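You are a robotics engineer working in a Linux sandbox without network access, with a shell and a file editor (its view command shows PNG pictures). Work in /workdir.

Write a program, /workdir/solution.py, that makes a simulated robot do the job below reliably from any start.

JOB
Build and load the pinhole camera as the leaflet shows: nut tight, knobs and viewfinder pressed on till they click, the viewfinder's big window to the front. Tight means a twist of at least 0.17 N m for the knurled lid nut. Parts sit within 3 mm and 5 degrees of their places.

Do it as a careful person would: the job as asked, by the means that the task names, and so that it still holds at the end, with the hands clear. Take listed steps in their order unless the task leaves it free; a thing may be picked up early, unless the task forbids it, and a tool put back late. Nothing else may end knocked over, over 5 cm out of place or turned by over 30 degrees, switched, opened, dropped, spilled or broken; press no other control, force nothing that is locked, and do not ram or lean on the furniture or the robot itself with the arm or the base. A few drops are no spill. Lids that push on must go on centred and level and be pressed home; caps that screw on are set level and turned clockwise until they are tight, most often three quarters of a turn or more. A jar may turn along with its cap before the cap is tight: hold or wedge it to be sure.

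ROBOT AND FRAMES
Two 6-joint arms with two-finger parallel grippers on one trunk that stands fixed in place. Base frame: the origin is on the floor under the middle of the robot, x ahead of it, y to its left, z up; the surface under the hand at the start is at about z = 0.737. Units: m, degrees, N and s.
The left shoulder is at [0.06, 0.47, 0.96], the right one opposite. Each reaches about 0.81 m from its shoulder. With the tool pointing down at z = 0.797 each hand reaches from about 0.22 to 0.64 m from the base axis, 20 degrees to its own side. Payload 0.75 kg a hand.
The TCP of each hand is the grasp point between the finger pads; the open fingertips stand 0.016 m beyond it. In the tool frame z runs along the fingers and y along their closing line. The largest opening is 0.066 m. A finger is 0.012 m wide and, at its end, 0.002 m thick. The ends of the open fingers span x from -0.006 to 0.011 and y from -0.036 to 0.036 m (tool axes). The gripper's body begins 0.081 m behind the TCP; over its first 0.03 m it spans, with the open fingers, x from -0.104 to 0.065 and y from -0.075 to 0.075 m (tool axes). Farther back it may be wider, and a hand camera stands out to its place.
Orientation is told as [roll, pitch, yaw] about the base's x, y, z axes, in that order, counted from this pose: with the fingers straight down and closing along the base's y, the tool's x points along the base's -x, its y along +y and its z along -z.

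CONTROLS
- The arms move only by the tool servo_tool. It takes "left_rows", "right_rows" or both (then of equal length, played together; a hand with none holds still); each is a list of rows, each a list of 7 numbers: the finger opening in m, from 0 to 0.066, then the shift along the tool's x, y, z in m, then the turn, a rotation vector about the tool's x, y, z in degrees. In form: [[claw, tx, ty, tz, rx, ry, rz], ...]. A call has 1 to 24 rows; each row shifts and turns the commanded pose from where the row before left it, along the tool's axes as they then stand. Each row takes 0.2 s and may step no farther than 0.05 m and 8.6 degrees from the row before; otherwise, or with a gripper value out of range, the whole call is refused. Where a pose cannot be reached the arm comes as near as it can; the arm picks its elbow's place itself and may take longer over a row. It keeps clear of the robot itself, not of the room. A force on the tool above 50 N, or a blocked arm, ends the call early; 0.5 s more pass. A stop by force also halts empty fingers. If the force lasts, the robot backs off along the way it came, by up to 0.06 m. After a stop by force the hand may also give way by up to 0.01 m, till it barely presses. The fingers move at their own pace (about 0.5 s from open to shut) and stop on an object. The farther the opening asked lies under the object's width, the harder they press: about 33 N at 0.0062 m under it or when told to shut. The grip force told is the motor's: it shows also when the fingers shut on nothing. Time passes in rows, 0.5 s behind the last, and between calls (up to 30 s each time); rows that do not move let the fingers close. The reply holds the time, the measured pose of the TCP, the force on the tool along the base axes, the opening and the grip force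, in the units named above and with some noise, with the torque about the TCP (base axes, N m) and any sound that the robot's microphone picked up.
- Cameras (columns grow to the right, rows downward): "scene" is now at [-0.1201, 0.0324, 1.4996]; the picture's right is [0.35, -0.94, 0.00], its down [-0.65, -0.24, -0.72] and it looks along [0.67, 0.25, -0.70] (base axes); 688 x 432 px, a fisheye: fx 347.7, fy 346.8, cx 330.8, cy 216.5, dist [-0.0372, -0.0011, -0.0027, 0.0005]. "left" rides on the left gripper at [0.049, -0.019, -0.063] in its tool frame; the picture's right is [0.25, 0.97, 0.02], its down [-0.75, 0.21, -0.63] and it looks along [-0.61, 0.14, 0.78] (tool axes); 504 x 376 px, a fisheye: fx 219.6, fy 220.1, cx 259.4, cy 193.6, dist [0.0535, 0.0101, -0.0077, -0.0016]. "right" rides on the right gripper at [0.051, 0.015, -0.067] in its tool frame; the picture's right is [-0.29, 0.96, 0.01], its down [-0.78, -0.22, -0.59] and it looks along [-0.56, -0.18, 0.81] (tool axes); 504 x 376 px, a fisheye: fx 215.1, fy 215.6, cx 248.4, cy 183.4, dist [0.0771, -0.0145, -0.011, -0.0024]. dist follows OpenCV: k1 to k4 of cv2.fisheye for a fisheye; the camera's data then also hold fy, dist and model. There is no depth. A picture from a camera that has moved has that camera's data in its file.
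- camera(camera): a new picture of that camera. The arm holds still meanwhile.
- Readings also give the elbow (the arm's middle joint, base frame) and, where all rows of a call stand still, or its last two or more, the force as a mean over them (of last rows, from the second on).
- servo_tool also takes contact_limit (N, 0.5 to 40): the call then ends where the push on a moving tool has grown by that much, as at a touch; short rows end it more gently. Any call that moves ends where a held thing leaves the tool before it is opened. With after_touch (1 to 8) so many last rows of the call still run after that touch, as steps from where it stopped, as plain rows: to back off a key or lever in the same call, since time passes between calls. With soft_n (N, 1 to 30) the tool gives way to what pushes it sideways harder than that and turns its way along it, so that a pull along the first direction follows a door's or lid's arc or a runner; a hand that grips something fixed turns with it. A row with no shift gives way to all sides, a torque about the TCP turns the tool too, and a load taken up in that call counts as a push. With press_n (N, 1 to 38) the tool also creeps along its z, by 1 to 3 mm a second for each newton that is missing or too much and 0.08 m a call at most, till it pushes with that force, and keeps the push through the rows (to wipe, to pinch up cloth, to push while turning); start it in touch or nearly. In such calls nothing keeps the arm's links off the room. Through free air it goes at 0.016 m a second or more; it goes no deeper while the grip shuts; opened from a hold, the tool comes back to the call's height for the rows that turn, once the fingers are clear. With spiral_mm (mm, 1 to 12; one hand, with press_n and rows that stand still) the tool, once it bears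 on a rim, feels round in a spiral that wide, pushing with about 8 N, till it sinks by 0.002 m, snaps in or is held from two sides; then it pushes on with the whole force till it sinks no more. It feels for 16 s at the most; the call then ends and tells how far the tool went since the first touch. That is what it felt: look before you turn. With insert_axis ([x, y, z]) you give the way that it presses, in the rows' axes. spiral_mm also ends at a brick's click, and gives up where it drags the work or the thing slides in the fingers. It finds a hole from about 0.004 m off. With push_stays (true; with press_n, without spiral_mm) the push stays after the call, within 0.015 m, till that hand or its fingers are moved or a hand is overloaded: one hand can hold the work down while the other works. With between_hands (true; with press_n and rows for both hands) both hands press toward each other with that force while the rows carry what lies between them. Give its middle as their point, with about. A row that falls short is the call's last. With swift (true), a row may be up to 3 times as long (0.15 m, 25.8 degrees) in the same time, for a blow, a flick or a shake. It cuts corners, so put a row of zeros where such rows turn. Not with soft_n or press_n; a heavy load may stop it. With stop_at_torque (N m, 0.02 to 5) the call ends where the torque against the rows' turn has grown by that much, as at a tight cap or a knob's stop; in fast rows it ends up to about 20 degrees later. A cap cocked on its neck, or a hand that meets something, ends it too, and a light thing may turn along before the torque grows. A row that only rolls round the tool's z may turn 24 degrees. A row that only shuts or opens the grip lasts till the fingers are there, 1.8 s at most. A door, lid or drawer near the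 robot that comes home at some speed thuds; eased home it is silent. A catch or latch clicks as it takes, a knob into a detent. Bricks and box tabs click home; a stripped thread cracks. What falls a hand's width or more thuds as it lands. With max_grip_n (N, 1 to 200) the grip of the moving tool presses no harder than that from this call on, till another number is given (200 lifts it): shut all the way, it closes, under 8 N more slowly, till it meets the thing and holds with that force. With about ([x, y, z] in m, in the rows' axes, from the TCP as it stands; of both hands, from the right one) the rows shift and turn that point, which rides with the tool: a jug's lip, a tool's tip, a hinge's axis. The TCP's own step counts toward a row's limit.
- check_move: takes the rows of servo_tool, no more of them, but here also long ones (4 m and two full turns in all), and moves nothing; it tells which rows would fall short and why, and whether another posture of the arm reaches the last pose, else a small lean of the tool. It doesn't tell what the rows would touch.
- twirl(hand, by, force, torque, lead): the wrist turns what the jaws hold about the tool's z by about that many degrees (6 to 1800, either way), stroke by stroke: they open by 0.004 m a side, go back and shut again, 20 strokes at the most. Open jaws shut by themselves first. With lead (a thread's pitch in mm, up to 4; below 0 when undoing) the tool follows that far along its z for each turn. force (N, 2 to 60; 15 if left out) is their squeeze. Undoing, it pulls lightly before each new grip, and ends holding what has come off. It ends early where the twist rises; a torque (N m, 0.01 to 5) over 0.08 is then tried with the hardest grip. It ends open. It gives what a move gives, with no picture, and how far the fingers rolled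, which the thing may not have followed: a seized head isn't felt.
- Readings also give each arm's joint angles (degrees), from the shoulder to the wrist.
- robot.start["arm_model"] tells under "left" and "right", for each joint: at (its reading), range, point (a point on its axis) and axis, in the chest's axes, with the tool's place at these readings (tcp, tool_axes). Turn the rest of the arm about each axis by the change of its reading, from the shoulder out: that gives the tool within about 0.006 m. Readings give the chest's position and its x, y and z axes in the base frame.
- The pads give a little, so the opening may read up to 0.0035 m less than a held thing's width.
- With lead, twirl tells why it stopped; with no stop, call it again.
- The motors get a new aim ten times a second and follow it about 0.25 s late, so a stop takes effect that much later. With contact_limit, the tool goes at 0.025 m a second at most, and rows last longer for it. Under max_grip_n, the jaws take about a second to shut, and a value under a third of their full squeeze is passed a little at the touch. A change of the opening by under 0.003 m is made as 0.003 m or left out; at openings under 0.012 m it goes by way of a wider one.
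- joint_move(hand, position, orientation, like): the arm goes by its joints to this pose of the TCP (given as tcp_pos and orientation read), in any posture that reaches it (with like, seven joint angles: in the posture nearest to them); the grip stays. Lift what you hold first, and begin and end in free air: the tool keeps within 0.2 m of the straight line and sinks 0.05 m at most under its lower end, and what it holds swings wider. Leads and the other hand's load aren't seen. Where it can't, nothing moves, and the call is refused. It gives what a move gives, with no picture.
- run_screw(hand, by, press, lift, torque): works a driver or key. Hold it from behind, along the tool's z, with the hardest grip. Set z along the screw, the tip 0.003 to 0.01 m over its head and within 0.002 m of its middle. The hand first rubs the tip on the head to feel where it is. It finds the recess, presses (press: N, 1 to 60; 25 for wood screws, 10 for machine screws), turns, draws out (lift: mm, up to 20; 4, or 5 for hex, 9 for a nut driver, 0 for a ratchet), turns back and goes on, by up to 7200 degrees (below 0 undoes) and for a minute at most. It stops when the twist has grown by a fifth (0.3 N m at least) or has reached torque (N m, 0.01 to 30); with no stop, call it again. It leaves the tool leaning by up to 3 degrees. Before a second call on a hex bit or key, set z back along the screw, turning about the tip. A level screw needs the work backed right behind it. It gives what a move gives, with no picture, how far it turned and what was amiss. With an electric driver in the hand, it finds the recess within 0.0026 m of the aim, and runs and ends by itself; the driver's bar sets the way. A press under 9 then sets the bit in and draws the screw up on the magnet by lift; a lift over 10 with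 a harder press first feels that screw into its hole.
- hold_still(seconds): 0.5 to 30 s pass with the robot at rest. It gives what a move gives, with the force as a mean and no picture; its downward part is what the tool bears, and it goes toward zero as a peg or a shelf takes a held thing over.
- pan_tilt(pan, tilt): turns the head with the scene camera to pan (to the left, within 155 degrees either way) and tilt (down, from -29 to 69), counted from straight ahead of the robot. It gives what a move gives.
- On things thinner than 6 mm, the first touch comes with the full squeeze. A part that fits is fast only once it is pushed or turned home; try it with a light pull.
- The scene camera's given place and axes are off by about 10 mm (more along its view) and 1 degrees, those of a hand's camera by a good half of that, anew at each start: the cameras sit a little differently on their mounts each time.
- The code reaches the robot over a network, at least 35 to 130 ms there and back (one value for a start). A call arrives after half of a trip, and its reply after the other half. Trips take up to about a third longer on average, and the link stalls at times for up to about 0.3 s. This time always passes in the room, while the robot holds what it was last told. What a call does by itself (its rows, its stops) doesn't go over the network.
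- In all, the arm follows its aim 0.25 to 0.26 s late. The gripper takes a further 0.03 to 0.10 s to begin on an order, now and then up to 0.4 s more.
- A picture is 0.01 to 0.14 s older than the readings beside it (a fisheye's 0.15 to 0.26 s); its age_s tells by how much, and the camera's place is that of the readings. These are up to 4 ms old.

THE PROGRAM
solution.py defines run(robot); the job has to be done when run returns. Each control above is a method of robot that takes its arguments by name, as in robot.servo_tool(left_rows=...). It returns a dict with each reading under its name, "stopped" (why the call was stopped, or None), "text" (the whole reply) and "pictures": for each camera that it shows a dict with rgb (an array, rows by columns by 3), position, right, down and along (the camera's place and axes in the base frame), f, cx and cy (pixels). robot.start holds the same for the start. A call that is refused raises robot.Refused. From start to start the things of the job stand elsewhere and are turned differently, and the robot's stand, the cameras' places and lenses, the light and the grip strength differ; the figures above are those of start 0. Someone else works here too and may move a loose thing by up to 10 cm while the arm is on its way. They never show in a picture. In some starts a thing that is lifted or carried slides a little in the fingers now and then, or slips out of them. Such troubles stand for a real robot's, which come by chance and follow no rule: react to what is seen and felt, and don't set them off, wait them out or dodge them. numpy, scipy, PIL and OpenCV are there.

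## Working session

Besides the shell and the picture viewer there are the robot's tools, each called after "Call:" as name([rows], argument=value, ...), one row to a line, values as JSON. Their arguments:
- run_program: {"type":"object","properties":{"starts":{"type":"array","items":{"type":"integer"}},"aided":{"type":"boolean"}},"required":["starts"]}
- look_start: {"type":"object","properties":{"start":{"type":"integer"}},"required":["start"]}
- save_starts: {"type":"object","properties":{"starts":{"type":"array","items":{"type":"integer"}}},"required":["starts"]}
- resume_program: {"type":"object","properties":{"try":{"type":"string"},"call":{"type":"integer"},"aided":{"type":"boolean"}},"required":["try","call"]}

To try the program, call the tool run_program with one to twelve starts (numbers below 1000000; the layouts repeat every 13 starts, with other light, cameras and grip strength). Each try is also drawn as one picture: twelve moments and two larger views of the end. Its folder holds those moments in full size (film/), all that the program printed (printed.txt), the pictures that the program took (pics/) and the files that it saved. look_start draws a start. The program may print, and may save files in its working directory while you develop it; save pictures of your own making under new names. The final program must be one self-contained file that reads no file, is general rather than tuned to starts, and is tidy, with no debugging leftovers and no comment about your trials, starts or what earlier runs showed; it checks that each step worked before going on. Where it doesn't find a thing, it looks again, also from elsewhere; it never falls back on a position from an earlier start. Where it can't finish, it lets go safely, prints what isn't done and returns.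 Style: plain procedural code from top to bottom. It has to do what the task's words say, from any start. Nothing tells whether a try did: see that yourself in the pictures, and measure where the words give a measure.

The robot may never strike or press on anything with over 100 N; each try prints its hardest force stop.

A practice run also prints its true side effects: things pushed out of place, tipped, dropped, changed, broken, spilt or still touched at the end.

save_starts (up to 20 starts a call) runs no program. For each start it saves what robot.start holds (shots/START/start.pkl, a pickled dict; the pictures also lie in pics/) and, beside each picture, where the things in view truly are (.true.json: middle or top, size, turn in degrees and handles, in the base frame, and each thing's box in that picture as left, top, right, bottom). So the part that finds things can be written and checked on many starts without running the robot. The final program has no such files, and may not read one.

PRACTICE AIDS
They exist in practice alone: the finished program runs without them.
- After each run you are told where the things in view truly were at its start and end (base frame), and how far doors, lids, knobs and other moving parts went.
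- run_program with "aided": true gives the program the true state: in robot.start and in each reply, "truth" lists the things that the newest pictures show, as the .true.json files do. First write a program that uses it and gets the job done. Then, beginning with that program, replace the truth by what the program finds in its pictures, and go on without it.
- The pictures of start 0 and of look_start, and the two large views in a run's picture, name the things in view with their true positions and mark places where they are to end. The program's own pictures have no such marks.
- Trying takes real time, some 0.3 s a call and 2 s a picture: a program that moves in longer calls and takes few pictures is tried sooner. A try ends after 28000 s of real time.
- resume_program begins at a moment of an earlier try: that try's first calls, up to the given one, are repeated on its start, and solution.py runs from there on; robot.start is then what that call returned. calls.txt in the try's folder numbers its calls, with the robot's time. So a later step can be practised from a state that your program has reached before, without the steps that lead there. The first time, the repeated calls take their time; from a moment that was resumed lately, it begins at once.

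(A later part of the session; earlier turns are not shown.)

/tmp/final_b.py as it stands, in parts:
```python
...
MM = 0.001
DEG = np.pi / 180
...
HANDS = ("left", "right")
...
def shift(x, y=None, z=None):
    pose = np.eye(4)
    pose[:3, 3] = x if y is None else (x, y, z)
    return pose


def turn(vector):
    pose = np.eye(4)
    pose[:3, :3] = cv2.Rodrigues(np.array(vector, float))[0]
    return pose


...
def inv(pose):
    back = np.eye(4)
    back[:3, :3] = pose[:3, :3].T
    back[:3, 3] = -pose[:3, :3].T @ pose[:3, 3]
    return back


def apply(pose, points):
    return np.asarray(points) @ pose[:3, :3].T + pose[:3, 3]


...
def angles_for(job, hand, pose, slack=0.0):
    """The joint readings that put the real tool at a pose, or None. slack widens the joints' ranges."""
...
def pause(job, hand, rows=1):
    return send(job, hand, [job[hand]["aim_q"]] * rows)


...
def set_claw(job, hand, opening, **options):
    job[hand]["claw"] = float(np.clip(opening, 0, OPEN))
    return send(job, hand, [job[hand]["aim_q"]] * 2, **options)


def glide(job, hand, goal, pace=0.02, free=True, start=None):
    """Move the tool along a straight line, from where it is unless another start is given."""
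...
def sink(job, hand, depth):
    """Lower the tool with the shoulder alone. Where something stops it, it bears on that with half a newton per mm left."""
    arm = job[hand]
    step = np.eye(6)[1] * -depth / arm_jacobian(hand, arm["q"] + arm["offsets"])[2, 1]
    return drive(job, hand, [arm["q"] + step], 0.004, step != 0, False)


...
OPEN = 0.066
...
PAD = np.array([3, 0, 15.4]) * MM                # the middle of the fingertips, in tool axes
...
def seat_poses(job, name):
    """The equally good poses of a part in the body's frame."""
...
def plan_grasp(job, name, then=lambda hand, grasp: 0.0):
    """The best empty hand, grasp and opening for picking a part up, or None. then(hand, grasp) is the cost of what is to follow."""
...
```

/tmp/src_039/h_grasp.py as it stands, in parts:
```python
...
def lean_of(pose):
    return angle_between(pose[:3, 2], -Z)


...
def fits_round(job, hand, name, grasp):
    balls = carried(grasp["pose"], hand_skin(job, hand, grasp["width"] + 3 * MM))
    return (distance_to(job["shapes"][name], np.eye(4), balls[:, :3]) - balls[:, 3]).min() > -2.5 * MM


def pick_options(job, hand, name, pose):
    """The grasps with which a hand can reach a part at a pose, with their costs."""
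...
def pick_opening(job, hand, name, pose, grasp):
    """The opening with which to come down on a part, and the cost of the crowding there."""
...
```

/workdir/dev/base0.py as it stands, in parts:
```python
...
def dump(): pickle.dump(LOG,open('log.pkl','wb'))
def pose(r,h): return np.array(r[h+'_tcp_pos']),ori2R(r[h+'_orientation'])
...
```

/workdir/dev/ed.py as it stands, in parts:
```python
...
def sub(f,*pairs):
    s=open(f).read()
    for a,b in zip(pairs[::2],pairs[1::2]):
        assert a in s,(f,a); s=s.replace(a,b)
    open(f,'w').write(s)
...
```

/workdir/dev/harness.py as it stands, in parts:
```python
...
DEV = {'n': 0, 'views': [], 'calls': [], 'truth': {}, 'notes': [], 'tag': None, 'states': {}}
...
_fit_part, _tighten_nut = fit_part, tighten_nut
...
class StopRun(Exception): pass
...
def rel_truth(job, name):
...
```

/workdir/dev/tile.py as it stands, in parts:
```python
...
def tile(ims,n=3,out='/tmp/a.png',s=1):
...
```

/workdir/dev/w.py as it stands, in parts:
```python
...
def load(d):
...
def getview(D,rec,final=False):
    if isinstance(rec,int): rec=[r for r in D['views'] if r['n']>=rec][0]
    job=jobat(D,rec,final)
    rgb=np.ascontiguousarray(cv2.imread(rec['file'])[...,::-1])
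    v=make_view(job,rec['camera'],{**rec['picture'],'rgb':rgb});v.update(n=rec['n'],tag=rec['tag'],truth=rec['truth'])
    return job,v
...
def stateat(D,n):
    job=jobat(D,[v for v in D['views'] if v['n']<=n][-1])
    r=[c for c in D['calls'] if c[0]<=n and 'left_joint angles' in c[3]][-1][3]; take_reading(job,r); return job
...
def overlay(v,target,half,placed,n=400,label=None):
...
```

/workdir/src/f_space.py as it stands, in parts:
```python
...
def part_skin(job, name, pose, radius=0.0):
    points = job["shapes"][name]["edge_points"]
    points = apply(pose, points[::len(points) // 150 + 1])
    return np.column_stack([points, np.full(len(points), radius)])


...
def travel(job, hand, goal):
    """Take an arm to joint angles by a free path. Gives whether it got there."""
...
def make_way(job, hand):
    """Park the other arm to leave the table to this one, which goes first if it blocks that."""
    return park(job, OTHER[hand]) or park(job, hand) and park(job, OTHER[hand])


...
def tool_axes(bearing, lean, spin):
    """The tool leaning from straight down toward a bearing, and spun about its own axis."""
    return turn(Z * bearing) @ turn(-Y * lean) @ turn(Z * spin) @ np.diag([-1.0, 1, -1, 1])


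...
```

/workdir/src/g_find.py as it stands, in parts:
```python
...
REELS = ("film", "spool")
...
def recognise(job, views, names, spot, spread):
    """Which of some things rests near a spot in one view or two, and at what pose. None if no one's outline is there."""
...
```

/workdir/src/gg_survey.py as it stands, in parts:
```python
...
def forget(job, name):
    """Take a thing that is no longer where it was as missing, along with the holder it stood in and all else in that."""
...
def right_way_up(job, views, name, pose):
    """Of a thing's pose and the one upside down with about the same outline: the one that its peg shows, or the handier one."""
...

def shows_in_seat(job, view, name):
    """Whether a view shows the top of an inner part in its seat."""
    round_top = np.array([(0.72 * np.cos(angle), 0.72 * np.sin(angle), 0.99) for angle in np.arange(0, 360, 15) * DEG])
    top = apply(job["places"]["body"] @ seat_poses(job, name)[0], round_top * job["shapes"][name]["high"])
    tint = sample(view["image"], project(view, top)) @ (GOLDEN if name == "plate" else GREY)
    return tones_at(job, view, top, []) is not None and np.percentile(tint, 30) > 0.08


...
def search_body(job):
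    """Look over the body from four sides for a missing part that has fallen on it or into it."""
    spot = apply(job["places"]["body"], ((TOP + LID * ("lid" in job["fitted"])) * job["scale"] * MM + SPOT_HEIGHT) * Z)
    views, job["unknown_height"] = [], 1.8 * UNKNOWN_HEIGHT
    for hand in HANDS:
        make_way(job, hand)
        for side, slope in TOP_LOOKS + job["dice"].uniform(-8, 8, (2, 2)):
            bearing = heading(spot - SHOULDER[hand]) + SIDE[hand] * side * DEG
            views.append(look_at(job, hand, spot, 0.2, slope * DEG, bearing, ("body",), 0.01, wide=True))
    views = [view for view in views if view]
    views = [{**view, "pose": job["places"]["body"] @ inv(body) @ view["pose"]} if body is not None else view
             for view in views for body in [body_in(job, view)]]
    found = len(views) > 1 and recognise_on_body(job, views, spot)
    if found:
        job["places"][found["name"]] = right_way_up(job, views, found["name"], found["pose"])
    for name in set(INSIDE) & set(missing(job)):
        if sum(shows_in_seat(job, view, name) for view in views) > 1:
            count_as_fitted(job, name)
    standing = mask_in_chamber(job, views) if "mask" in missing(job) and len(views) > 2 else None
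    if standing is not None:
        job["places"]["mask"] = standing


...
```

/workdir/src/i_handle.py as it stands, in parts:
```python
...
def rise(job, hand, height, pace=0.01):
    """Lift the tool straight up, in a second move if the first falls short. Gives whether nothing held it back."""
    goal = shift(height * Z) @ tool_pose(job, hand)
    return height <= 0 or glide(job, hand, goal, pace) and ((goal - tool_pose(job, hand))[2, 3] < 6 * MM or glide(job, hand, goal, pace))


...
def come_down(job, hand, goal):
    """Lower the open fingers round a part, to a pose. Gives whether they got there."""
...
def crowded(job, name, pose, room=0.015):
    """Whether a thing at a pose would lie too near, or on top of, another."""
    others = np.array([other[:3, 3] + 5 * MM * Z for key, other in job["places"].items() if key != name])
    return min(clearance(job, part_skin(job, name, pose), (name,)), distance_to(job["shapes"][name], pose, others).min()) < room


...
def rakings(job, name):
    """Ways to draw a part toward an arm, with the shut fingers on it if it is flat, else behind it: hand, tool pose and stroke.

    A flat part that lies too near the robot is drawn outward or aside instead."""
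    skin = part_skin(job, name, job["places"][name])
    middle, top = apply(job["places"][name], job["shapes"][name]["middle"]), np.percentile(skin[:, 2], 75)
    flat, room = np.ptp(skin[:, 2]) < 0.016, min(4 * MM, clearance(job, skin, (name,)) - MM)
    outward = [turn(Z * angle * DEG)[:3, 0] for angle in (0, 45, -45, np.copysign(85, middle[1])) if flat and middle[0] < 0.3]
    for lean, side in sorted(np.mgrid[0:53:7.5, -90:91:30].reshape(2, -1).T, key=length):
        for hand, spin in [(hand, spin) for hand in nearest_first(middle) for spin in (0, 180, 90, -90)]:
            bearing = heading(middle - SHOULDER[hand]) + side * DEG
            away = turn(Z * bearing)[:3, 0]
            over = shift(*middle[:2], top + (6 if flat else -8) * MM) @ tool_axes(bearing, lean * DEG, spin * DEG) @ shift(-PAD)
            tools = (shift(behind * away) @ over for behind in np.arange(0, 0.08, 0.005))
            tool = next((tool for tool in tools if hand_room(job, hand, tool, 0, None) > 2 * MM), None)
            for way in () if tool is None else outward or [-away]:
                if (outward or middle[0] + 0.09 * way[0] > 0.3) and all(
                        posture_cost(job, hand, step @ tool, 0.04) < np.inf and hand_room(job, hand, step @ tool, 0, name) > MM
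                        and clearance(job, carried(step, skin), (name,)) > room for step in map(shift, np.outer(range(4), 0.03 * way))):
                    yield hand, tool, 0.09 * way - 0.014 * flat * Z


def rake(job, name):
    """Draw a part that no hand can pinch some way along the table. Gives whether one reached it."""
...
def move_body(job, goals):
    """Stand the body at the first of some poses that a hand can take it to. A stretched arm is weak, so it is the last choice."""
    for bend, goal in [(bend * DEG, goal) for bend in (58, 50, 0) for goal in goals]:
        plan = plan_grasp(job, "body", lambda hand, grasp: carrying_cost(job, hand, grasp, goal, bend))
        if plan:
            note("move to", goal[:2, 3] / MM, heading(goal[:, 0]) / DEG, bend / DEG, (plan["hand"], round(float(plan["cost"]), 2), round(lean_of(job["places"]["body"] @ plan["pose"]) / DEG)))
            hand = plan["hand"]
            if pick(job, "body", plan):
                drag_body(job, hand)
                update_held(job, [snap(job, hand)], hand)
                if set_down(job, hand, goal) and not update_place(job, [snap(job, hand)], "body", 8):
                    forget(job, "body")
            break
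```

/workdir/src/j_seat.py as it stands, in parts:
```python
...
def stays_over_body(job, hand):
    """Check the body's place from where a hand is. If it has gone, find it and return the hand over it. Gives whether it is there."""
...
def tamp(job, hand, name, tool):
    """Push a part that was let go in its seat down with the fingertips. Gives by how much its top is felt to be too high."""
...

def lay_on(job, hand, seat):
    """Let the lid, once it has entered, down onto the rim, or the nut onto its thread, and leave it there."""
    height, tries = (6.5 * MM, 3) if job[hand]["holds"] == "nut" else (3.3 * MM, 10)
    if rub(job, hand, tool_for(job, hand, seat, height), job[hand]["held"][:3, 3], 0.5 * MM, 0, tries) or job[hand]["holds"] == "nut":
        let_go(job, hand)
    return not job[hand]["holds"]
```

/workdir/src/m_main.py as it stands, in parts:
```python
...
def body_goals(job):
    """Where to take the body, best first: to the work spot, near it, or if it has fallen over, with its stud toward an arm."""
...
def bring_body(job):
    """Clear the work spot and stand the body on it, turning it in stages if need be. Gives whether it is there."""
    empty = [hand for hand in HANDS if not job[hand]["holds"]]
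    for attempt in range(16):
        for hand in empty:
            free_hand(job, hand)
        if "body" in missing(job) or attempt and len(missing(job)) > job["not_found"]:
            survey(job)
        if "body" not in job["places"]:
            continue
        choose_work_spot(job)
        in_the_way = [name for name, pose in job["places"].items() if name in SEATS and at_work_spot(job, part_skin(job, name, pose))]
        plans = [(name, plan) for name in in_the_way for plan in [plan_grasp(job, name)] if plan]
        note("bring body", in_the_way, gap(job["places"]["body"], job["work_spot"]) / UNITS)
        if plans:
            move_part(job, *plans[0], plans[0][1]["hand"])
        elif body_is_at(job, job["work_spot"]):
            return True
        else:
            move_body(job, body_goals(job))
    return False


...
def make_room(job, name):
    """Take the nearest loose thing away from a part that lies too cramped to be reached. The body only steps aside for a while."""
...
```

Call:
run_program(starts=[0,1,2,3,6,10], aided=true)

```text
start 0: the program ran to its end; ended at 3566 s after 1516 calls; force stops 0; side effects: none; picture: runs/047_start0/film.png
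truly, at the start (base frame, m): pinhole camera body middle [0.385, 0.053, 0.786], turned 62.0 degrees; film roll middle [0.633, 0.232, 0.77], turned 52.0 degrees; empty spool middle [0.454, 0.02, 0.77], turned 8.0 degrees; frame mask middle [0.57, 0.324, 0.775], turned 119.0 degrees; pinhole plate middle [0.53, 0.303, 0.775], turned -61.0 degrees; shutter slide middle [0.485, 0.278, 0.778], turned -63.0 degrees; camera lid middle [0.697, -0.274, 0.745], turned -51.0 degrees; knurled lid nut middle [0.667, -0.105, 0.743], turned 87.0 degrees; winding knob middle [0.644, -0.127, 0.752], turned -47.0 degrees; winding knob middle [0.521, -0.343, 0.752], turned -71.0 degrees; viewfinder middle [0.562, 0.194, 0.748], turned -72.0 degrees; slide holder middle [0.529, 0.302, 0.746], turned -61.0 degrees; knob holder middle [0.569, -0.25, 0.747], turned 91.0 degrees
truly, at the end (base frame, m): pinhole camera body middle [0.322, -0.003, 0.786], turned -75.0 degrees; film roll middle [0.315, 0.058, 0.783], turned 22.0 degrees; empty spool middle [0.454, 0.02, 0.77], turned 8.0 degrees; frame mask middle [0.336, 0.0, 0.778], turned -75.0 degrees; pinhole plate middle [0.305, -0.007, 0.778], turned 105.0 degrees; shutter slide middle [0.292, -0.011, 0.795], turned -75.0 degrees; camera lid middle [0.697, -0.274, 0.745], turned -51.0 degrees; knurled lid nut middle [0.667, -0.105, 0.743], turned 87.0 degrees; winding knob middle [0.644, -0.127, 0.752], turned -47.0 degrees; winding knob middle [0.521, -0.343, 0.752], turned -71.0 degrees; viewfinder middle [0.562, 0.194, 0.748], turned -72.0 degrees; knob holder middle [0.569, -0.25, 0.747], turned 91.0 degrees; slide holder middle [0.529, 0.302, 0.746], turned -61.0 degrees
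Searching for the parts.
The left hand has lost the mask.
Searching for the mask.
The right hand has lost the mask.
Searching for the mask.
Searching for the mask.
Searching for the mask.
The left hand has lost the plate.
Searching for the plate.
Searching for the plate.
The left hand has lost the film.
Searching for the film.
Searching for the film.
Searching for the film.
Searching for the film.
Searching for the film.
Searching for the film.

start 1: the program ran to its end; ended at 4625 s after 2106 calls; force stops 0; side effects: none; picture: runs/047_start1/film.png
truly, at the start (base frame, m): pinhole camera body middle [0.374, 0.069, 0.785], turned -111.0 degrees; film roll middle [0.61, 0.034, 0.771], turned -104.0 degrees; empty spool middle [0.424, -0.004, 0.771], turned 93.0 degrees; frame mask middle [0.632, 0.28, 0.776], turned 83.0 degrees; pinhole plate middle [0.586, 0.286, 0.776], turned -97.0 degrees; shutter slide middle [0.542, 0.292, 0.778], turned -98.0 degrees; camera lid middle [0.652, -0.403, 0.747], turned -11.0 degrees; winding knob middle [0.577, -0.236, 0.758], turned 46.0 degrees; winding knob middle [0.569, -0.28, 0.758], turned 76.0 degrees; viewfinder middle [0.578, 0.203, 0.75], turned -105.0 degrees; slide holder middle [0.588, 0.286, 0.748], turned -97.0 degrees; knob holder middle [0.573, -0.258, 0.749], turned -100.0 degrees
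truly, at the end (base frame, m): pinhole camera body middle [0.325, -0.003, 0.785], turned -77.0 degrees; shutter slide middle [0.296, -0.009, 0.794], turned -77.0 degrees; camera lid middle [0.328, -0.002, 0.821], turned -77.0 degrees; knurled lid nut middle [0.326, -0.002, 0.829], turned 64.0 degrees; winding knob middle [0.347, -0.056, 0.822], turned 87.0 degrees; winding knob middle [0.321, 0.054, 0.822], turned 87.0 degrees; viewfinder middle [0.321, 0.026, 0.832], turned -76.0 degrees
Searching for the parts.
The left hand has lost the mask.
Searching for the mask.
Searching for the mask.
The left hand has lost the mask.
Searching for the mask.
The left hand has lost the plate.
Searching for the plate.
Searching for the plate.
Searching for the plate.
Searching for the plate.
Searching for the plate.
The right hand has lost the spool.
Searching for the spool.
The right hand has lost the knob.
Searching for the knob.
Searching for the body.
The camera is built and loaded.

start 2: the program ran to its end; ended at 2970 s after 1290 calls; force stops 0; side effects: none; picture: runs/047_start2/film.png
truly, at the start (base frame, m): pinhole camera body middle [0.434, -0.195, 0.797], turned -56.0 degrees; film roll middle [0.557, 0.422, 0.782], turned -116.0 degrees; empty spool middle [0.488, 0.138, 0.782], turned 10.0 degrees; frame mask middle [0.472, 0.257, 0.787], turned 89.0 degrees; pinhole plate middle [0.424, 0.257, 0.787], turned -91.0 degrees; shutter slide middle [0.376, 0.258, 0.789], turned -91.0 degrees; camera lid middle [0.661, -0.184, 0.756], turned -74.0 degrees; knurled lid nut middle [0.581, -0.075, 0.755], turned -113.0 degrees; winding knob middle [0.402, -0.042, 0.764], turned 165.0 degrees; winding knob middle [0.563, -0.215,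 0.768], turned -94.0 degrees; viewfinder middle [0.554, 0.18, 0.76], turned 40.0 degrees; knob holder middle [0.557, -0.192, 0.758], turned -75.0 degrees; slide holder middle [0.426, 0.257, 0.757], turned -91.0 degrees
truly, at the end (base frame, m): pinhole camera body middle [0.324, 0.0, 0.797], turned -76.0 degrees; shutter slide middle [0.294, -0.007, 0.806], turned -76.0 degrees; camera lid middle [0.328, 0.0, 0.833], turned -76.0 degrees; knurled lid nut middle [0.326, 0.0, 0.843], turned 126.0 degrees; winding knob middle [0.32, 0.06, 0.834], turned 52.0 degrees; winding knob middle [0.348, -0.056, 0.834], turned -63.0 degrees; viewfinder middle [0.32, 0.03, 0.845], turned -76.0 degrees
Searching for the parts.
The left hand has lost the mask.
Searching for the mask.
The right hand has lost the mask.
Searching for the mask.
The left hand has lost the shutter.
Searching for the shutter.
The left hand has lost the spool.
Searching for the spool.
The left hand has lost the knob.
Searching for the knob.
The camera is built and loaded.

start 3: the program ran to its end; ended at 507 s after 201 calls; force stops 0; side effects: none; picture: runs/047_start3/film.png
truly, at the start (base frame, m): pinhole camera body middle [0.583, 0.104, 0.795], turned 177.0 degrees; film roll middle [0.395, -0.006, 0.78], turned 176.0 degrees; empty spool middle [0.568, -0.056, 0.78], turned 156.0 degrees; frame mask middle [0.445, 0.289, 0.785], turned 93.0 degrees; pinhole plate middle [0.4, 0.286, 0.785], turned -87.0 degrees; shutter slide middle [0.354, 0.283, 0.787], turned -87.0 degrees; camera lid middle [0.381, -0.195, 0.756], turned -69.0 degrees; knurled lid nut middle [0.544, -0.017, 0.755], turned 89.0 degrees; winding knob middle [0.548, -0.222, 0.763], turned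 -127.0 degrees; winding knob middle [0.642, -0.202, 0.767], turned 179.0 degrees; viewfinder middle [0.523, 0.192, 0.76], turned -165.0 degrees; knob holder middle [0.627, -0.185, 0.758], turned -48.0 degrees; slide holder middle [0.401, 0.286, 0.757], turned -87.0 degrees
truly, at the end (base frame, m): pinhole camera body middle [0.484, -0.028, 0.781], turned -91.0 degrees; film roll middle [0.299, -0.199, 0.78], turned 23.0 degrees; empty spool middle [0.568, -0.056, 0.78], turned 156.0 degrees; frame mask middle [0.445, 0.289, 0.785], turned 93.0 degrees; pinhole plate middle [0.4, 0.286, 0.785], turned -87.0 degrees; shutter slide middle [0.354, 0.283, 0.787], turned -87.0 degrees; camera lid middle [0.381, -0.195, 0.756], turned -69.0 degrees; knurled lid nut middle [0.544, -0.017, 0.755], turned 89.0 degrees; winding knob middle [0.548, -0.222, 0.763], turned -127.0 degrees; winding knob middle [0.642, -0.202, 0.767], turned 179.0 degrees; viewfinder middle [0.523, 0.192, 0.76], turned -165.0 degrees; knob holder middle [0.627, -0.185, 0.758], turned -48.0 degrees; slide holder middle [0.401, 0.286, 0.757], turned -87.0 degrees
Searching for the parts.
The right hand has lost the body.
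Searching for the body.

start 6: the program ran to its end; ended at 3689 s after 1610 calls; force stops 0; side effects: none; picture: runs/047_start6/film.png
truly, at the start (base frame, m): pinhole camera body middle [0.499, 0.166, 0.788], turned 109.0 degrees; film roll middle [0.732, 0.355, 0.773], turned -72.0 degrees; empty spool middle [0.722, -0.263, 0.773], turned -102.0 degrees; frame mask middle [0.5, 0.384, 0.778], turned 120.0 degrees; pinhole plate middle [0.461, 0.361, 0.778], turned -60.0 degrees; shutter slide middle [0.417, 0.336, 0.78], turned -60.0 degrees; camera lid middle [0.632, 0.118, 0.748], turned 114.0 degrees; knurled lid nut middle [0.463, -0.053, 0.747], turned 46.0 degrees; winding knob middle [0.538, -0.191, 0.759], turned 62.0 degrees; winding knob middle [0.561, -0.232, 0.759], turned 1.0 degrees; viewfinder middle [0.624, 0.285, 0.752], turned 36.0 degrees; knob holder middle [0.549, -0.212, 0.75], turned -61.0 degrees; slide holder middle [0.46, 0.361, 0.749], turned -60.0 degrees
truly, at the end (base frame, m): pinhole camera body middle [0.332, 0.002, 0.788], turned -73.0 degrees; shutter slide middle [0.303, -0.007, 0.797], turned -73.0 degrees; camera lid middle [0.336, 0.003, 0.823], turned -74.0 degrees; knurled lid nut middle [0.334, 0.002, 0.834], turned 46.0 degrees; winding knob middle [0.359, -0.052, 0.825], turned 92.0 degrees; winding knob middle [0.326, 0.061, 0.825], turned -61.0 degrees; viewfinder middle [0.328, 0.032, 0.836], turned -74.0 degrees; slide holder middle [0.457, 0.361, 0.749], turned -61.0 degrees
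Searching for the parts.
The left hand has lost the mask.
Searching for the mask.
The left hand has lost the mask.
Searching for the mask.
Searching for the mask.
The left hand has lost the plate.
Searching for the plate.
The left hand has lost the plate.
Searching for the plate.
Searching for the plate.
The right hand has lost the spool.
Searching for the spool.
The left hand has lost the lid.
Searching for the lid.
The right hand has lost the knob.
Searching for the knob.
The camera is built and loaded.

start 10: the program ran to its end; ended at 1999 s after 855 calls; force stops 0; side effects: none; picture: runs/047_start10/film.png
truly, at the start (base frame, m): pinhole camera body middle [0.541, 0.093, 0.796], turned 27.0 degrees; film roll middle [0.434, -0.296, 0.781], turned -48.0 degrees; empty spool middle [0.408, 0.137, 0.781], turned 92.0 degrees; frame mask middle [0.514, 0.291, 0.786], turned 64.0 degrees; pinhole plate middle [0.473, 0.312, 0.786], turned -116.0 degrees; shutter slide middle [0.432, 0.332, 0.788], turned -116.0 degrees; camera lid middle [0.656, -0.265, 0.757], turned 52.0 degrees; knurled lid nut middle [0.461, -0.06, 0.756], turned 67.0 degrees; winding knob middle [0.474, -0.158, 0.768], turned 180.0 degrees; winding knob middle [0.454, -0.198, 0.768], turned -121.0 degrees; knob holder middle [0.464, -0.178, 0.759], turned -117.0 degrees; slide holder middle [0.474, 0.311, 0.758], turned -116.0 degrees
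truly, at the end (base frame, m): pinhole camera body middle [0.324, 0.003, 0.796], turned -74.0 degrees; film roll middle [0.434, -0.296, 0.781], turned -48.0 degrees; empty spool middle [0.408, 0.137, 0.781], turned 92.0 degrees; frame mask middle [0.336, 0.007, 0.788], turned -75.0 degrees; pinhole plate middle [0.307, -0.002, 0.788], turned 106.0 degrees; shutter slide middle [0.36, 0.213, 0.763], turned -131.0 degrees; camera lid middle [0.656, -0.265, 0.757], turned 52.0 degrees; knurled lid nut middle [0.461, -0.06, 0.756], turned 67.0 degrees; winding knob middle [0.454, -0.198, 0.768], turned -121.0 degrees; viewfinder middle [0.644, 0.144, 0.76], turned 119.0 degrees; knob holder middle [0.464, -0.178, 0.759], turned -117.0 degrees; slide holder middle [0.475, 0.311, 0.758], turned -116.0 degrees
Searching for the parts.
The left hand has lost the mask.
Searching for the mask.
The left hand has lost the mask.
Searching for the mask.
The left hand has lost the shutter.
Searching for the shutter.
Searching for the shutter.
Searching for the shutter.
Searching for the shutter.
Searching for the shutter.
```

```bash
cd /workdir && ./n 047_3 105 300 "rub|nests|holder|spot" | cut -c1-170 | tail -42; grep -n "StopRun" -B3 dev/harness.py | head -40
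```

```text
109 down 1.65 [-0.5 -0.2]
111 closed body 5.1 6.04 [2.5 -0.6 0.1]
111 drag [-75.3 27.1 0] 0.642
114 held body 0.734 552 [-1.6 0.3 1.1] [-0.4 -1.2 -0.4]
130 place body 0.891 504 [1 0.1 0.7] [-0.2 0.3 -0.5]
130 bring body [] [-2 -0.1 -0.7 0.2 -0.3 0.5]
133 body left 0.862 0.722 1.01 749 [429.9 -15.9] -80.1
136 body left 0.802 0.738 1.01 749 [429.7 -15.8] -80.1
138 body left 0.835 0.749 1 749 [429.5 -15.7] -80.1
141 body left 0.809 0.764 1 749 [429.3 -15.5] -80.2
144 body left 0.851 0.771 1 749 [429.3 -15.5] -80.2
147 body right 0.813 0.851 1 749 [429.8 -14.9] -80.1
149 body right 0.824 0.896 1 750 [429.6 -14.8] -80.1
151 body right 0.914 0.987 1 750 [429.2 -14.7] -80.1
154 body right 0.819 1.05 1 749 [429.3 -14.5] -80.1
157 body right 0.798 1.04 1 749 [429.3 -14.5] -80.1
157 bring body [] [-99.3 14.5 0 0 0 5.1]
157 move to [330 0] -75 58 ('right', 0.41, 15)
162 place body 0.814 1418 [-0.3 0.6 0.2] [0.3 0.1 0.2]
166 down 0.0155 [0.8 -0.2]
168 closed body 5.1 6.03 [0.9 -1 0.7]
168 drag [-18.6 -7.2 0] 0.585
171 held body 0.316 485 [7.5 -0.3 3] [0.5 0.9 1.9]
174 REPLY servo_tool {'stopped in row 5 (right hand)': 'the held thing left the tool; the commanded pose is now the measured one'}
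175 STRAINED right [0 -0.4 -0.7]
175 LOST body
201 peg [[0], [-0.9]]
201 survey [] ['WRONG shutter 10 mm 179 deg']
201 bring body [] [-109.4 29.6 -28.6 11.2 -89.6 12.4]
201 bring body [] [-109.4 29.6 -28.6 11.2 -89.6 12.4]
201 bring body [] [-109.4 29.6 -28.6 11.2 -89.6 12.4]
201 bring body [] [-109.4 29.6 -28.6 11.2 -89.6 12.4]
201 bring body [] [-109.4 29.6 -28.6 11.2 -89.6 12.4]
201 bring body [] [-109.4 29.6 -28.6 11.2 -89.6 12.4]
201 bring body [] [-109.4 29.6 -28.6 11.2 -89.6 12.4]
201 bring body [] [-109.4 29.6 -28.6 11.2 -89.6 12.4]
201 cpu 245
45-        n = DEV['dropped'][-1]; note('  lies', [(k, t['centre'], t['tilt']) for k, t in DEV['truth'].items() if k.endswith(n.split()[-1])])
46-    DEV['surveys'] = 0 if a[0] == 'FITTED' else DEV.get('surveys', 0) + (a[0] == 'survey')
47-    DEV['tries'] = 0 if a[0] == 'FITTED' else DEV.get('tries', 0) + (a[0] in ('fetch', 'seat', 'move', 'bring body'))
48:    if a[0] != 'cpu' and (DEV['surveys'] > MOST_SURVEYS or DEV['tries'] > MOST_TRIES): raise StopRun()
--
55-    DEV.update(part=name, surveys=0, tries=0)
56-    try:
57-        return _fit_part(job, name)
58:    except StopRun:
--
64-    return bool(INJECT) or _tighten_nut(job, attempt)
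65-MOST_SURVEYS = 4
66-MOST_TRIES = 12
67:class StopRun(Exception): pass
--
104-    t0 = time.process_time()
105-    try:
106-        main(Spy(robot))
107:    except StopRun:
```

```bash
cd /workdir && ./n 047_10 540 900 "rub|nests|holder|place body|down|drag|held body|closed body|forget" | cut -c1-150 | tail -42; echo; ./n 047_1 1500 2000 "rub|nests|holder|place |down|drag|held |closed body|spot|hover|press" | cut -c1-150 | sed -n '/INJECTED knob/,/FITTED knob/p'
```

```text
607 survey [] ['WRONG shutter 15 mm 0 deg']
607 lies [('shutter', [0.3 0 0.8], 90)]
636 spot [261 32 758.1] 48.7 2 ('shutter', 0.68, 662, 0.0)
636 survey [] ['WRONG shutter 16 mm 178 deg']
636 lies [('shutter', [0.3 0 0.8], 90)]
664 spot [264 41 758.1] 46.6 2 ('shutter', 0.67, 627, 0.0)
664 survey [] ['WRONG shutter 15 mm 178 deg']
664 lies [('shutter', [0.3 0 0.8], 90)]
692 spot [264 38 758.1] 47.4 2 ('shutter', 0.7, 368, -0.0)
692 survey [] ['WRONG shutter 9 mm 156 deg']
692 lies [('shutter', [0.3 0 0.8], 90)]
695 way round shutter [1 2 0 1]
697 way round shutter [1.6 3.4 0 1.6]
697 fetch shutter None
697 make room shutter body 43.8 True
697 move to [410 0] -115 58 ('right', 0.21, 7)
728 bring body ['shutter'] [-82.8 -2.1 0.3 0.1 0.2 40.8]
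728 move shutter left 0.491 1.02 left
734 place shutter 0.584 391 [-0.4 -0.2 0.2] [0.2 1 -0.2]
742 closed shutter 7.5 4.04 [-0.1 0.4 -0.9]
745 bring body ['shutter'] [-82.8 -2.1 0.3 0.1 0.2 40.8]
745 move shutter left 0.256 0.0259 left
749 place shutter 0.549 407 [3.9 0.7 0.2] [0.1 0.4 2.1]
757 closed shutter 7.5 4.04 [0.1 0.2 -0.8]
760 bring body ['shutter'] [-82.8 -2.1 0.3 0.1 0.2 40.8]
760 move shutter left 0.172 0.436 left
764 place shutter 0.521 416 [5.5 1.4 0.1] [-0.2 0.2 3.9]
791 spot [273 38 758.1] 51.9 2 ('shutter', 0.78, 713, -0.0)
791 survey [] ['WRONG shutter 8 mm 150 deg']
791 lies [('shutter', [0.3 0 0.8], 90)]
791 bring body ['shutter'] [-82.8 -2.1 0.3 0.1 0.2 40.8]
791 move shutter left 0.181 0.758 left
796 place shutter 0.546 404 [-0.1 -0.6 0.5] [0 0.8 0.3]
803 closed shutter 7.5 4.04 [0.5 -0.6 -0.4]
806 bring body ['shutter'] [-82.8 -2.1 0.3 0.1 0.2 40.8]
806 move shutter left 0.163 0.158 left
810 place shutter 0.523 439 [5.4 1.6 -0.4] [0.2 0.5 2.2]
818 closed shutter 3 4.04 [-0.1 -1 -0.1]
825 bring body [] [-82.8 -2.1 0.3 0.1 0.2 40.8]
825 move to [330 0] -75 58 ('right', 0.45, 15)
855 bring body [] [-0.6 -0.6 0.6 0.2 0.3 0.1]
855 cpu 239

1669 INJECTED knob [0 0 0]
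1671 LOST knob
1762 on body 4 ('knob', 0.94, 85, 1.0)
1762 DROPPED knob TRUE off [0.5 -0.2 4.6] yaw 161 tilt 4
1762 survey [] ['WRONG finder 3 mm 179 deg']
1762 lies [('knob', [0.3 0.1 0.8], 4), ('second knob', [0.6 -0.2 0.8], 0)]
1762 fetch knob ('left', 0.1, 1)
1776 closed knob 20.6 21.9 [1.1 -0.3 -0.2]
1778 seat knob left True 0
1788 sight 3 0.633 [-0.8 2.4 -3 -1.3 -1 0]
1806 sight 3 0.757 [-0.1 -1.4 0.8 -1.8 -2.7 0]
1806 entered [0.9 0.1 7.8 1.3 -2.6 -0.7] 15
1816 REPLY servo_tool {'heard': 'snap'}
1821 FITTED knob TRUE off [-0.4 0 3.6] yaw 163 tilt 4
```

```bash
cd /workdir; cat src/ii_over.py | head -5; sed -n '/^def pick_options/,/^def plan_grasp/p' src/h_grasp.py; sed -n '/^def crowded/,/^def /p' src/*.py; cat > /tmp/u9.py <<'EOF'
exec(open('/workdir/dev/w.py').read())
D=load('047_3');job=stateat(D,201);job.setdefault('forgotten',[]);job['unknown_height']=0
print(list(job['places']))
rs=D['views'][-2:];vs=[getview(D,r)[1] for r in rs]
f=recognise(job,vs[-1:],['body'],np.array([.484,-.028,.757]),.05);B=job['places']['body']=right_way_up(job,vs[-1:],'body',f['pose']);print(B.round(2))
pickle.dump(B,open('/tmp/B.pkl','wb'))
tile([overlay(v,apply(B,.04*Z),.2,[(job['shapes']['body'],B,[])],350) for v in vs[-1:]],2)
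goals=body_goals(job);print(len(goals),[(g[:2,3].round(2),round(g[2,2])) for g in goals[-2:]])
for h in HANDS:
    o=[(c,g,pick_opening(job,h,'body',B,g)[0]) for c,g in pick_options(job,h,'body',B)]
    print(h,len(o),sum(x[2]<np.inf for x in o))
EOF
python3 /tmp/u9.py
```

```text
# ---------------------------------------------------------------- passing a part from hand to hand, to turn it over

MEETINGS = [(x, height, side, lean, spin) for x in (0.36, 0.44) for height in (0.2, 0.27) for side in (60, 90, 120)
            for lean in (30, 50, 70, 90) for spin in range(0, 360, 45)]           # poses of the taking hand

def pick_options(job, hand, name, pose):
    """The grasps with which a hand can reach a part at a pose, with their costs."""
    options = []
    for grasp in all_grasps(job, name):
        tool = pose @ grasp["pose"]
        if lean_of(tool) < MOST_LEAN:
            options.append((grasp["drawback"] + 1.5 * lean_of(tool) + posture_cost(job, hand, tool, 0.03), grasp))
    return [option for option in options if option[0] < np.inf]


def tips_too_low(job, tool, opening):
    """By how much the fingertips of a tool at a pose would reach into the table."""
    tips = FINGER_TIP + Y * opening / 2
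    return max(0.0, job["table"] + MM - apply(tool, np.vstack([tips, tips * (1, -1, 1)]))[:, 2].min())


def pick_opening(job, hand, name, pose, grasp):
    """The opening with which to come down on a part, and the cost of the crowding there."""
    tool, most = pose @ grasp["pose"], (4 if name in REELS else 3) * MM
    openings = [(extra, min(OPEN, grasp["width"] + spare * MM)) for extra, spare in ((0, 22), (0.15, 14), (0.5, 8))]
    openings = [(extra + 200 * lift, width) for extra, width in openings for lift in [tips_too_low(job, tool, width)] if lift < most]
    if not openings or not fits_round(job, hand, name, grasp):
        return np.inf, OPEN
    eased = np.clip(job["forgotten"].count(name) - 1, 0, 3) * MM          # a part that keeps eluding the hands gets a smaller margin
    cost, width = min((extra + crowding_cost(hand_room(job, hand, tool, width, name) + eased), width) for extra, width in openings)
    if name == "body" and pose[2, 2] < 0.9:             # the fingers have to pass its rim on their way down
        balls = carried(shift(0.02 * Z) @ tool, hand_skin(job, hand, width))
        cost += min(3, 3 * crowding_cost((distance_to(job["shapes"][name], pose, balls[:, :3]) - balls[:, 3]).min()))
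    return cost, width


def seat_poses(job, name):
    """The equally good poses of a part in the body's frame."""
    place, _, ways = SEATS[name]
    poses = [shift(np.array(place) * job["scale"] * MM) @ turn(Z * 2 * np.pi * k / ways) for k in range(ways)]
    if name == "nut":
        poses += [pose @ shift(2 * job["shapes"][name]["middle"]) @ turn(X * np.pi) for pose in poses]
    return poses


def best_seating(job, hand, name, grasp, slack=0.0):
    """The cheapest way to bring a part so held to its seat: cost, seat pose in the body's frame, height of release.

    slack (an angle) eases the limits, for a grip that came out a little different from its plan."""
    rise = SEATS[name][1][0] * job["scale"] * MM + 0.012
    options = []
    for seat in seat_poses(job, name):
        tool = job["places"]["body"] @ seat @ grasp["pose"]
        if lean_of(tool) < (20 * DEG if name in ("nut", *PRESSED_ON) else MOST_LEAN) + slack:
            options.append((lean_of(tool) + posture_cost(job, hand, tool, rise, slack), seat, tool))
    best = (np.inf, None, 0.0)
    for cost, seat, tool in sorted(options, key=lambda option: option[0]):
        for drop in np.array((0, 3, 6, 9, 12, 15, 18, 22, 27, 33) if name in DROPPED_IN else (0, 2)) * MM:
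            lowest = shift((drop - 3 * MM * (name in REELS)) * Z) @ tool
            if cost + 25 * drop < best[0] and hand_room(job, hand, lowest, release_opening(grasp["width"]), name) > MM - 0.015 * slack:
                best = (cost + 25 * drop, seat, drop)
    return best


def release_opening(width):
    return max(width + 7 * MM, 0.0125) if width < OPEN - 11 * MM else OPEN


def seating_cost(job, hand, name, grasp):
    return best_seating(job, hand, name, grasp)[0] if grasp["drawback"] < 2 else np.inf


def plan_grasp(job, name, then=lambda hand, grasp: 0.0):
def crowded(job, name, pose, room=0.015):
    """Whether a thing at a pose would lie too near, or on top of, another."""
    others = np.array([other[:3, 3] + 5 * MM * Z for key, other in job["places"].items() if key != name])
    return min(clearance(job, part_skin(job, name, pose), (name,)), distance_to(job["shapes"][name], pose, others).min()) < room


def at_work_spot(job, points):
['leaflet', 'slide holder', 'mask', 'plate', 'shutter', 'knob holder', 'knob', 'spool', 'lid', 'nut', 'finder', 'second knob', 'film']
  peg [[0.0], [-0.9]]
[[-0.01 -0.    1.    0.44]
 [-1.   -0.   -0.01 -0.03]
 [ 0.   -1.   -0.    0.78]
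 [ 0.    0.    0.    1.  ]]
23 [(array([ 0.35, -0.04]), 0), (array([0.35, 0.04]), 0)]
left 39 0
right 76 0
```

View /tmp/a.png

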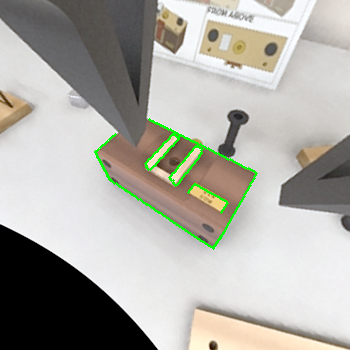

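```bash
cd /workdir && cat > /tmp/e.py <<'EOF'
exec(open('dev/ed.py').read())
sub('src/i_handle.py','''    """Stand the body at the first of some poses that a hand can take it to. A stretched arm is weak, so it is the last choice."""
''','''    """Stand the body at the first of some poses that a hand can take it to. Gives whether there is such a pose.

    A stretched arm is weak, so it is the last choice."""
''','''                    forget(job, "body")
            break
''','''                    forget(job, "body")
            return True
    return False
''')
sub('src/m_main.py','''        else:
            move_body(job, body_goals(job))
''','''        elif not move_body(job, body_goals(job)):
            make_room(job, "body")
''')
EOF
python3 /tmp/e.py; cat > /tmp/u9.py <<'EOF'
exec(open('/workdir/dev/w.py').read())
D=load('047_3');job=stateat(D,201);job.setdefault('forgotten',[]);job['unknown_height']=0
B=job['places']['body']=pickle.load(open('/tmp/B.pkl','rb'))
def pick(job,name,plan): print('PICK',name,plan['hand'],round(plan['cost'],2));return False
def move_part(job,name,plan,toward): print('MOVE',name);job['places'].pop(name);return True
for k in range(4):
    if move_body(job,body_goals(job)):break
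    make_room(job,'body')
EOF
python3 /tmp/u9.py; ./n 047_10 430 610 "rub|nests|holder|place body|down|drag|held body|closed body" | cut -c1-150 | sed -n '/INJECTED shutter/,$p'; ./n 047_0 900 1200 "rub|nests|holder|spot|hover" | sed -n '/INJECTED film/,$p' | head -8
```

```text
make room body nut 23.3 False
make room body spool 45.1 True
MOVE spool
make room body nut 23.3 False
make room body lid 60.4 True
MOVE lid
make room body nut 23.3 False
make room body second knob 115 False
make room body finder 131 False
make room body film 153 False
make room body nut 23.3 False
make room body second knob 115 False
make room body finder 131 False
make room body film 153 False
577 INJECTED shutter [5.5 -22 15]
579 LOST shutter
607 spot [264 35 758.1] 48.6 2 ('shutter', 0.68, 662, 0.0)
607 survey [] ['WRONG shutter 15 mm 0 deg']
607 lies [('shutter', [0.3 0 0.8], 90)]
609 forget shutter None
1016 INJECTED film [0 0 0]
1019 LOST film
1106 on body 4 None
1106 DROPPED film TRUE off [-1.4 -1.6 6] yaw 97 tilt 0
1106 survey ['film'] []
1106 lies [('film', [0.3 0.1 0.8], 0)]
1185 on body 4 None
1185 DROPPED film TRUE off [-1.4 -1.6 6] yaw 97 tilt 0
```

```bash
cd /workdir && grep -n "make_room(job, \"body\")" src/m_main.py; cat > /tmp/u9.py <<'EOF'
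exec(open('/workdir/dev/w.py').read())
D=load('047_3');job=stateat(D,201);job.setdefault('forgotten',[]);job['unknown_height']=0
B=job['places']['body']=pickle.load(open('/tmp/B.pkl','rb'))
def pick(job,name,plan): print('PICK',name,plan['hand'],round(plan['cost'],2));return False
print([(h,round(lean_of(tool)/DEG),(s/MM).round()) for _,(h,tool,s) in zip(range(2),rakings(job,'body'))])
print([(h,round(lean_of(tool)/DEG),(s/MM).round()) for _,(h,tool,s) in zip(range(2),rakings(job,'nut'))])
for gone in (['nut'],['nut','spool'],[k for k in job['places'] if k not in('body','leaflet')]):
    j={**job,'places':{k:v for k,v in job['places'].items() if k not in gone}}
    print(gone[:3],move_body(j,body_goals(j)))
    for h in HANDS:
        o=[(c,g,pick_opening(j,h,'body',B,g)[0]) for c,g in pick_options(j,h,'body',B)]
        print(h,len(o),sum(fits_round(j,h,'body',x[1]) for x in o),sum(x[2]<np.inf for x in o))
EOF
python3 /tmp/u9.py; sed -n '/^def fits_round/,/^def /p' src/h_grasp.py
```

```text
46:            make_room(job, "body")
[('right', 30, array([-87.,  22.,  -0.])), ('right', 30, array([-87.,  22.,  -0.]))]
[]
['nut'] False
left 39 0 0
right 76 0 0
['nut', 'spool'] False
left 39 0 0
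right 76 0 0
['slide holder', 'mask', 'plate'] False
left 39 0 0
right 76 0 0
def fits_round(job, hand, name, grasp):
    balls = carried(grasp["pose"], hand_skin(job, hand, grasp["width"] + 3 * MM))
    return (distance_to(job["shapes"][name], np.eye(4), balls[:, :3]) - balls[:, 3]).min() > -2.5 * MM


def pick_options(job, hand, name, pose):
```

```bash
cd /workdir && cat > /tmp/e.py <<'EOF'
exec(open('dev/ed.py').read())
sub('src/i_handle.py','''    A flat part that lies too near the robot is drawn outward or aside instead."""
    skin = part_skin(job, name, job["places"][name])
    middle, top = apply(job["places"][name], job["shapes"][name]["middle"]), np.percentile(skin[:, 2], 75)
''','''    A flat part that lies too near the robot is drawn outward or aside instead. The body is drawn by its nearer end, which turns it."""
    pose = job["places"][name]
    skin, end = part_skin(job, name, pose), np.copysign(0.055, -pose[0, 0]) * X * (name == "body")
    middle, top = apply(pose, job["shapes"][name]["middle"] + end), np.percentile(skin[:, 2], 75)
''')
sub('src/m_main.py','''        elif not move_body(job, body_goals(job)):
            make_room(job, "body")
''','''        elif not move_body(job, body_goals(job)) and not make_room(job, "body"):
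            rake(job, "body")
            forget(job, "body")
''')
EOF
python3 /tmp/e.py; cat > /tmp/u9.py <<'EOF'
exec(open('/workdir/dev/w.py').read())
def note(*a):pass
D=load('047_3');job=stateat(D,201);job.setdefault('forgotten',[]);job['unknown_height']=0
B=job['places']['body']=pickle.load(open('/tmp/B.pkl','rb'))
def pick(job,name,plan): return False
def rk(j): return [(h,round(lean_of(tool)/DEG),(apply(inv(j['places']['body'])@tool,PAD)/MM).round(),(s/MM).round()[:2]) for _,(h,tool,s) in zip(range(1),rakings(j,'body'))]
print(rk(job))
c=apply(B,job['shapes']['body']['middle'])
for x,y in((.48,-.03),(.38,0)):
  for yaw in (0,20,40,60,90,135,180):
    j={**job,'places':{'leaflet':job['places']['leaflet'],'body':shift(x,y,c[2])@turn(Z*yaw*DEG)@shift(-c)@B}}
    ok=bool(plan_grasp(j,'body')) and move_body(j,body_goals(j));print(x,yaw,ok,'' if ok else rk(j))
EOF
timeout 500 python3 /tmp/u9.py
```

```text
[('right', 0, array([ 67., -20.,  84.]), array([-86.,  28.]))]
0.48 0 False [('right', 15, array([ 14., -20.,  90.]), array([-66., -61.]))]
0.48 20 True 
0.48 40 True 
0.48 60 True 
0.48 90 True 
0.48 135 True 
0.48 180 True 
0.38 0 True 
0.38 20 True 
0.38 40 True 
0.38 60 True 
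0.38 90 True 
0.38 135 True 
0.38 180 True 
```

```bash
cd /workdir && cat > /tmp/e.py <<'EOF'
exec(open('dev/ed.py').read())
sub('src/gg_survey.py','''def shows_in_seat(job, view, name):
    """Whether a view shows the top of an inner part in its seat."""''','''def shows_in_seat(job, view, name, proud):
    """Whether a view shows the top of an inner part that stands in its seat, too high by some amount."""''',
'''    top = apply(job["places"]["body"] @ seat_poses(job, name)[0], round_top * job["shapes"][name]["high"])
''','''    top = apply(job["places"]["body"] @ seat_poses(job, name)[0], round_top * job["shapes"][name]["high"] + proud * Z)
''','''        if sum(shows_in_seat(job, view, name) for view in views) > 1:
''','''        sightings = [sum(shows_in_seat(job, view, name, proud) for view in views) for proud in (0, 6 * MM * (name in REELS))]
        if max(sightings) > 1 and push_home(job, name):
''','''("body",), 0.01, wide=True))
    views = [view for view in views if view]
''','''("body",), 0.01, wide=True))
    views, job["unknown_height"] = [view for view in views if view], 0.0
''')
sub('src/j_seat.py','''def lay_on(job''','''def push_home(job, name):
    """Push down a part that has fallen into its own seat. Gives whether it is felt to be home."""
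    seat = job["places"]["body"] @ seat_poses(job, name)[0]
    raised = {**job, "places": {**job["places"], name: shift(0.02 * Z) @ seat}}
    plan = plan_grasp(raised, name, lambda _, grasp: 9 * lean_of(seat @ grasp["pose"]))
    if not plan:
        return False
    hand, tool = plan["hand"], seat @ plan["pose"]
    over = make_way(job, hand) and travel(job, hand, angles_for(job, hand, shift(0.05 * Z) @ tool))
    return over and stays_over_body(job, hand) and tamp(job, hand, name, tool) <= 0


def lay_on(job''')
EOF
python3 /tmp/e.py; cat > dev/inject4.py <<'EOF'


# drops into the own seat; the body is pushed over with its stud away from the robot
OVER = ['mask', 'plate', 'film', 'spool', 'body']
INJECT = ['nothing']
MOST_SURVEYS = 7
MOST_TRIES = 24
_feel_in = feel_in
def feel_in(job, hand, goal, height, spread):
    name = job[hand]['holds']
    entered = _feel_in(job, hand, goal, height, spread)
    if name not in OVER or not entered:
        return entered
    sink(job, hand, 0.005)
    set_claw(job, hand, min(OPEN, max(0.014, job[hand]['width'] + 0.012)))
    rise(job, hand, 0.03)
    set_claw(job, hand, 0); pause(job, hand, 2)
    note('INJECTED', name); DEV['dropped'].append(name); OVER.remove(name); DEV.update(surveys=0, tries=0)
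    return False
_search_body = search_body
def search_body(job):
    DEV['tag'] = 'top'
    _search_body(job)
    DEV['tag'] = None
    if DEV['dropped']: note('  DROPPED', DEV['dropped'][-1], rel_truth(job, DEV['dropped'][-1]))
def fit_part(job, name):
    DEV.update(part=name, surveys=0, tries=0)
    if name == 'lid': raise StopRun()
    if 'body' in OVER:
        OVER.remove('body')
        goals = [shift(x, y, job['table']) @ turn(Z * -90 * DEG) for x in (0.43, 0.41, 0.46) for y in (0, 0.03, -0.03, 0.07, -0.07)]
        goals = [g for g in goals if not any(crowded(job, 'body', shift(d * X) @ g) for d in (0, 0.04, 0.09))]
        if goals and move_body(job, goals) and 'body' in job['places']:
            tool = shift(apply(job['places']['body'], (0, -0.03, 0.08))) @ tool_axes(-30 * DEG, 0, 0) @ shift(-PAD)
            if make_way(job, 'left') and travel(job, 'left', angles_for(job, 'left', shift(0.04 * Z) @ tool)):
                set_claw(job, 'left', 0); come_down(job, 'left', tool)
                glide(job, 'left', shift(0.075 * X) @ tool, 0.01, free=False)
                rise(job, 'left', 0.04); set_claw(job, 'left', OPEN)
                note('INJECTED', 'body')
            forget(job, 'body')
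    return _fit_part(job, name)
EOF
python3 build.py && python3 dev/lint.py; python3 build.py dev/inject4.py
```

```text
2886 lines
unused {'run'} | long lines 0 | lines 2886
3085 lines
```

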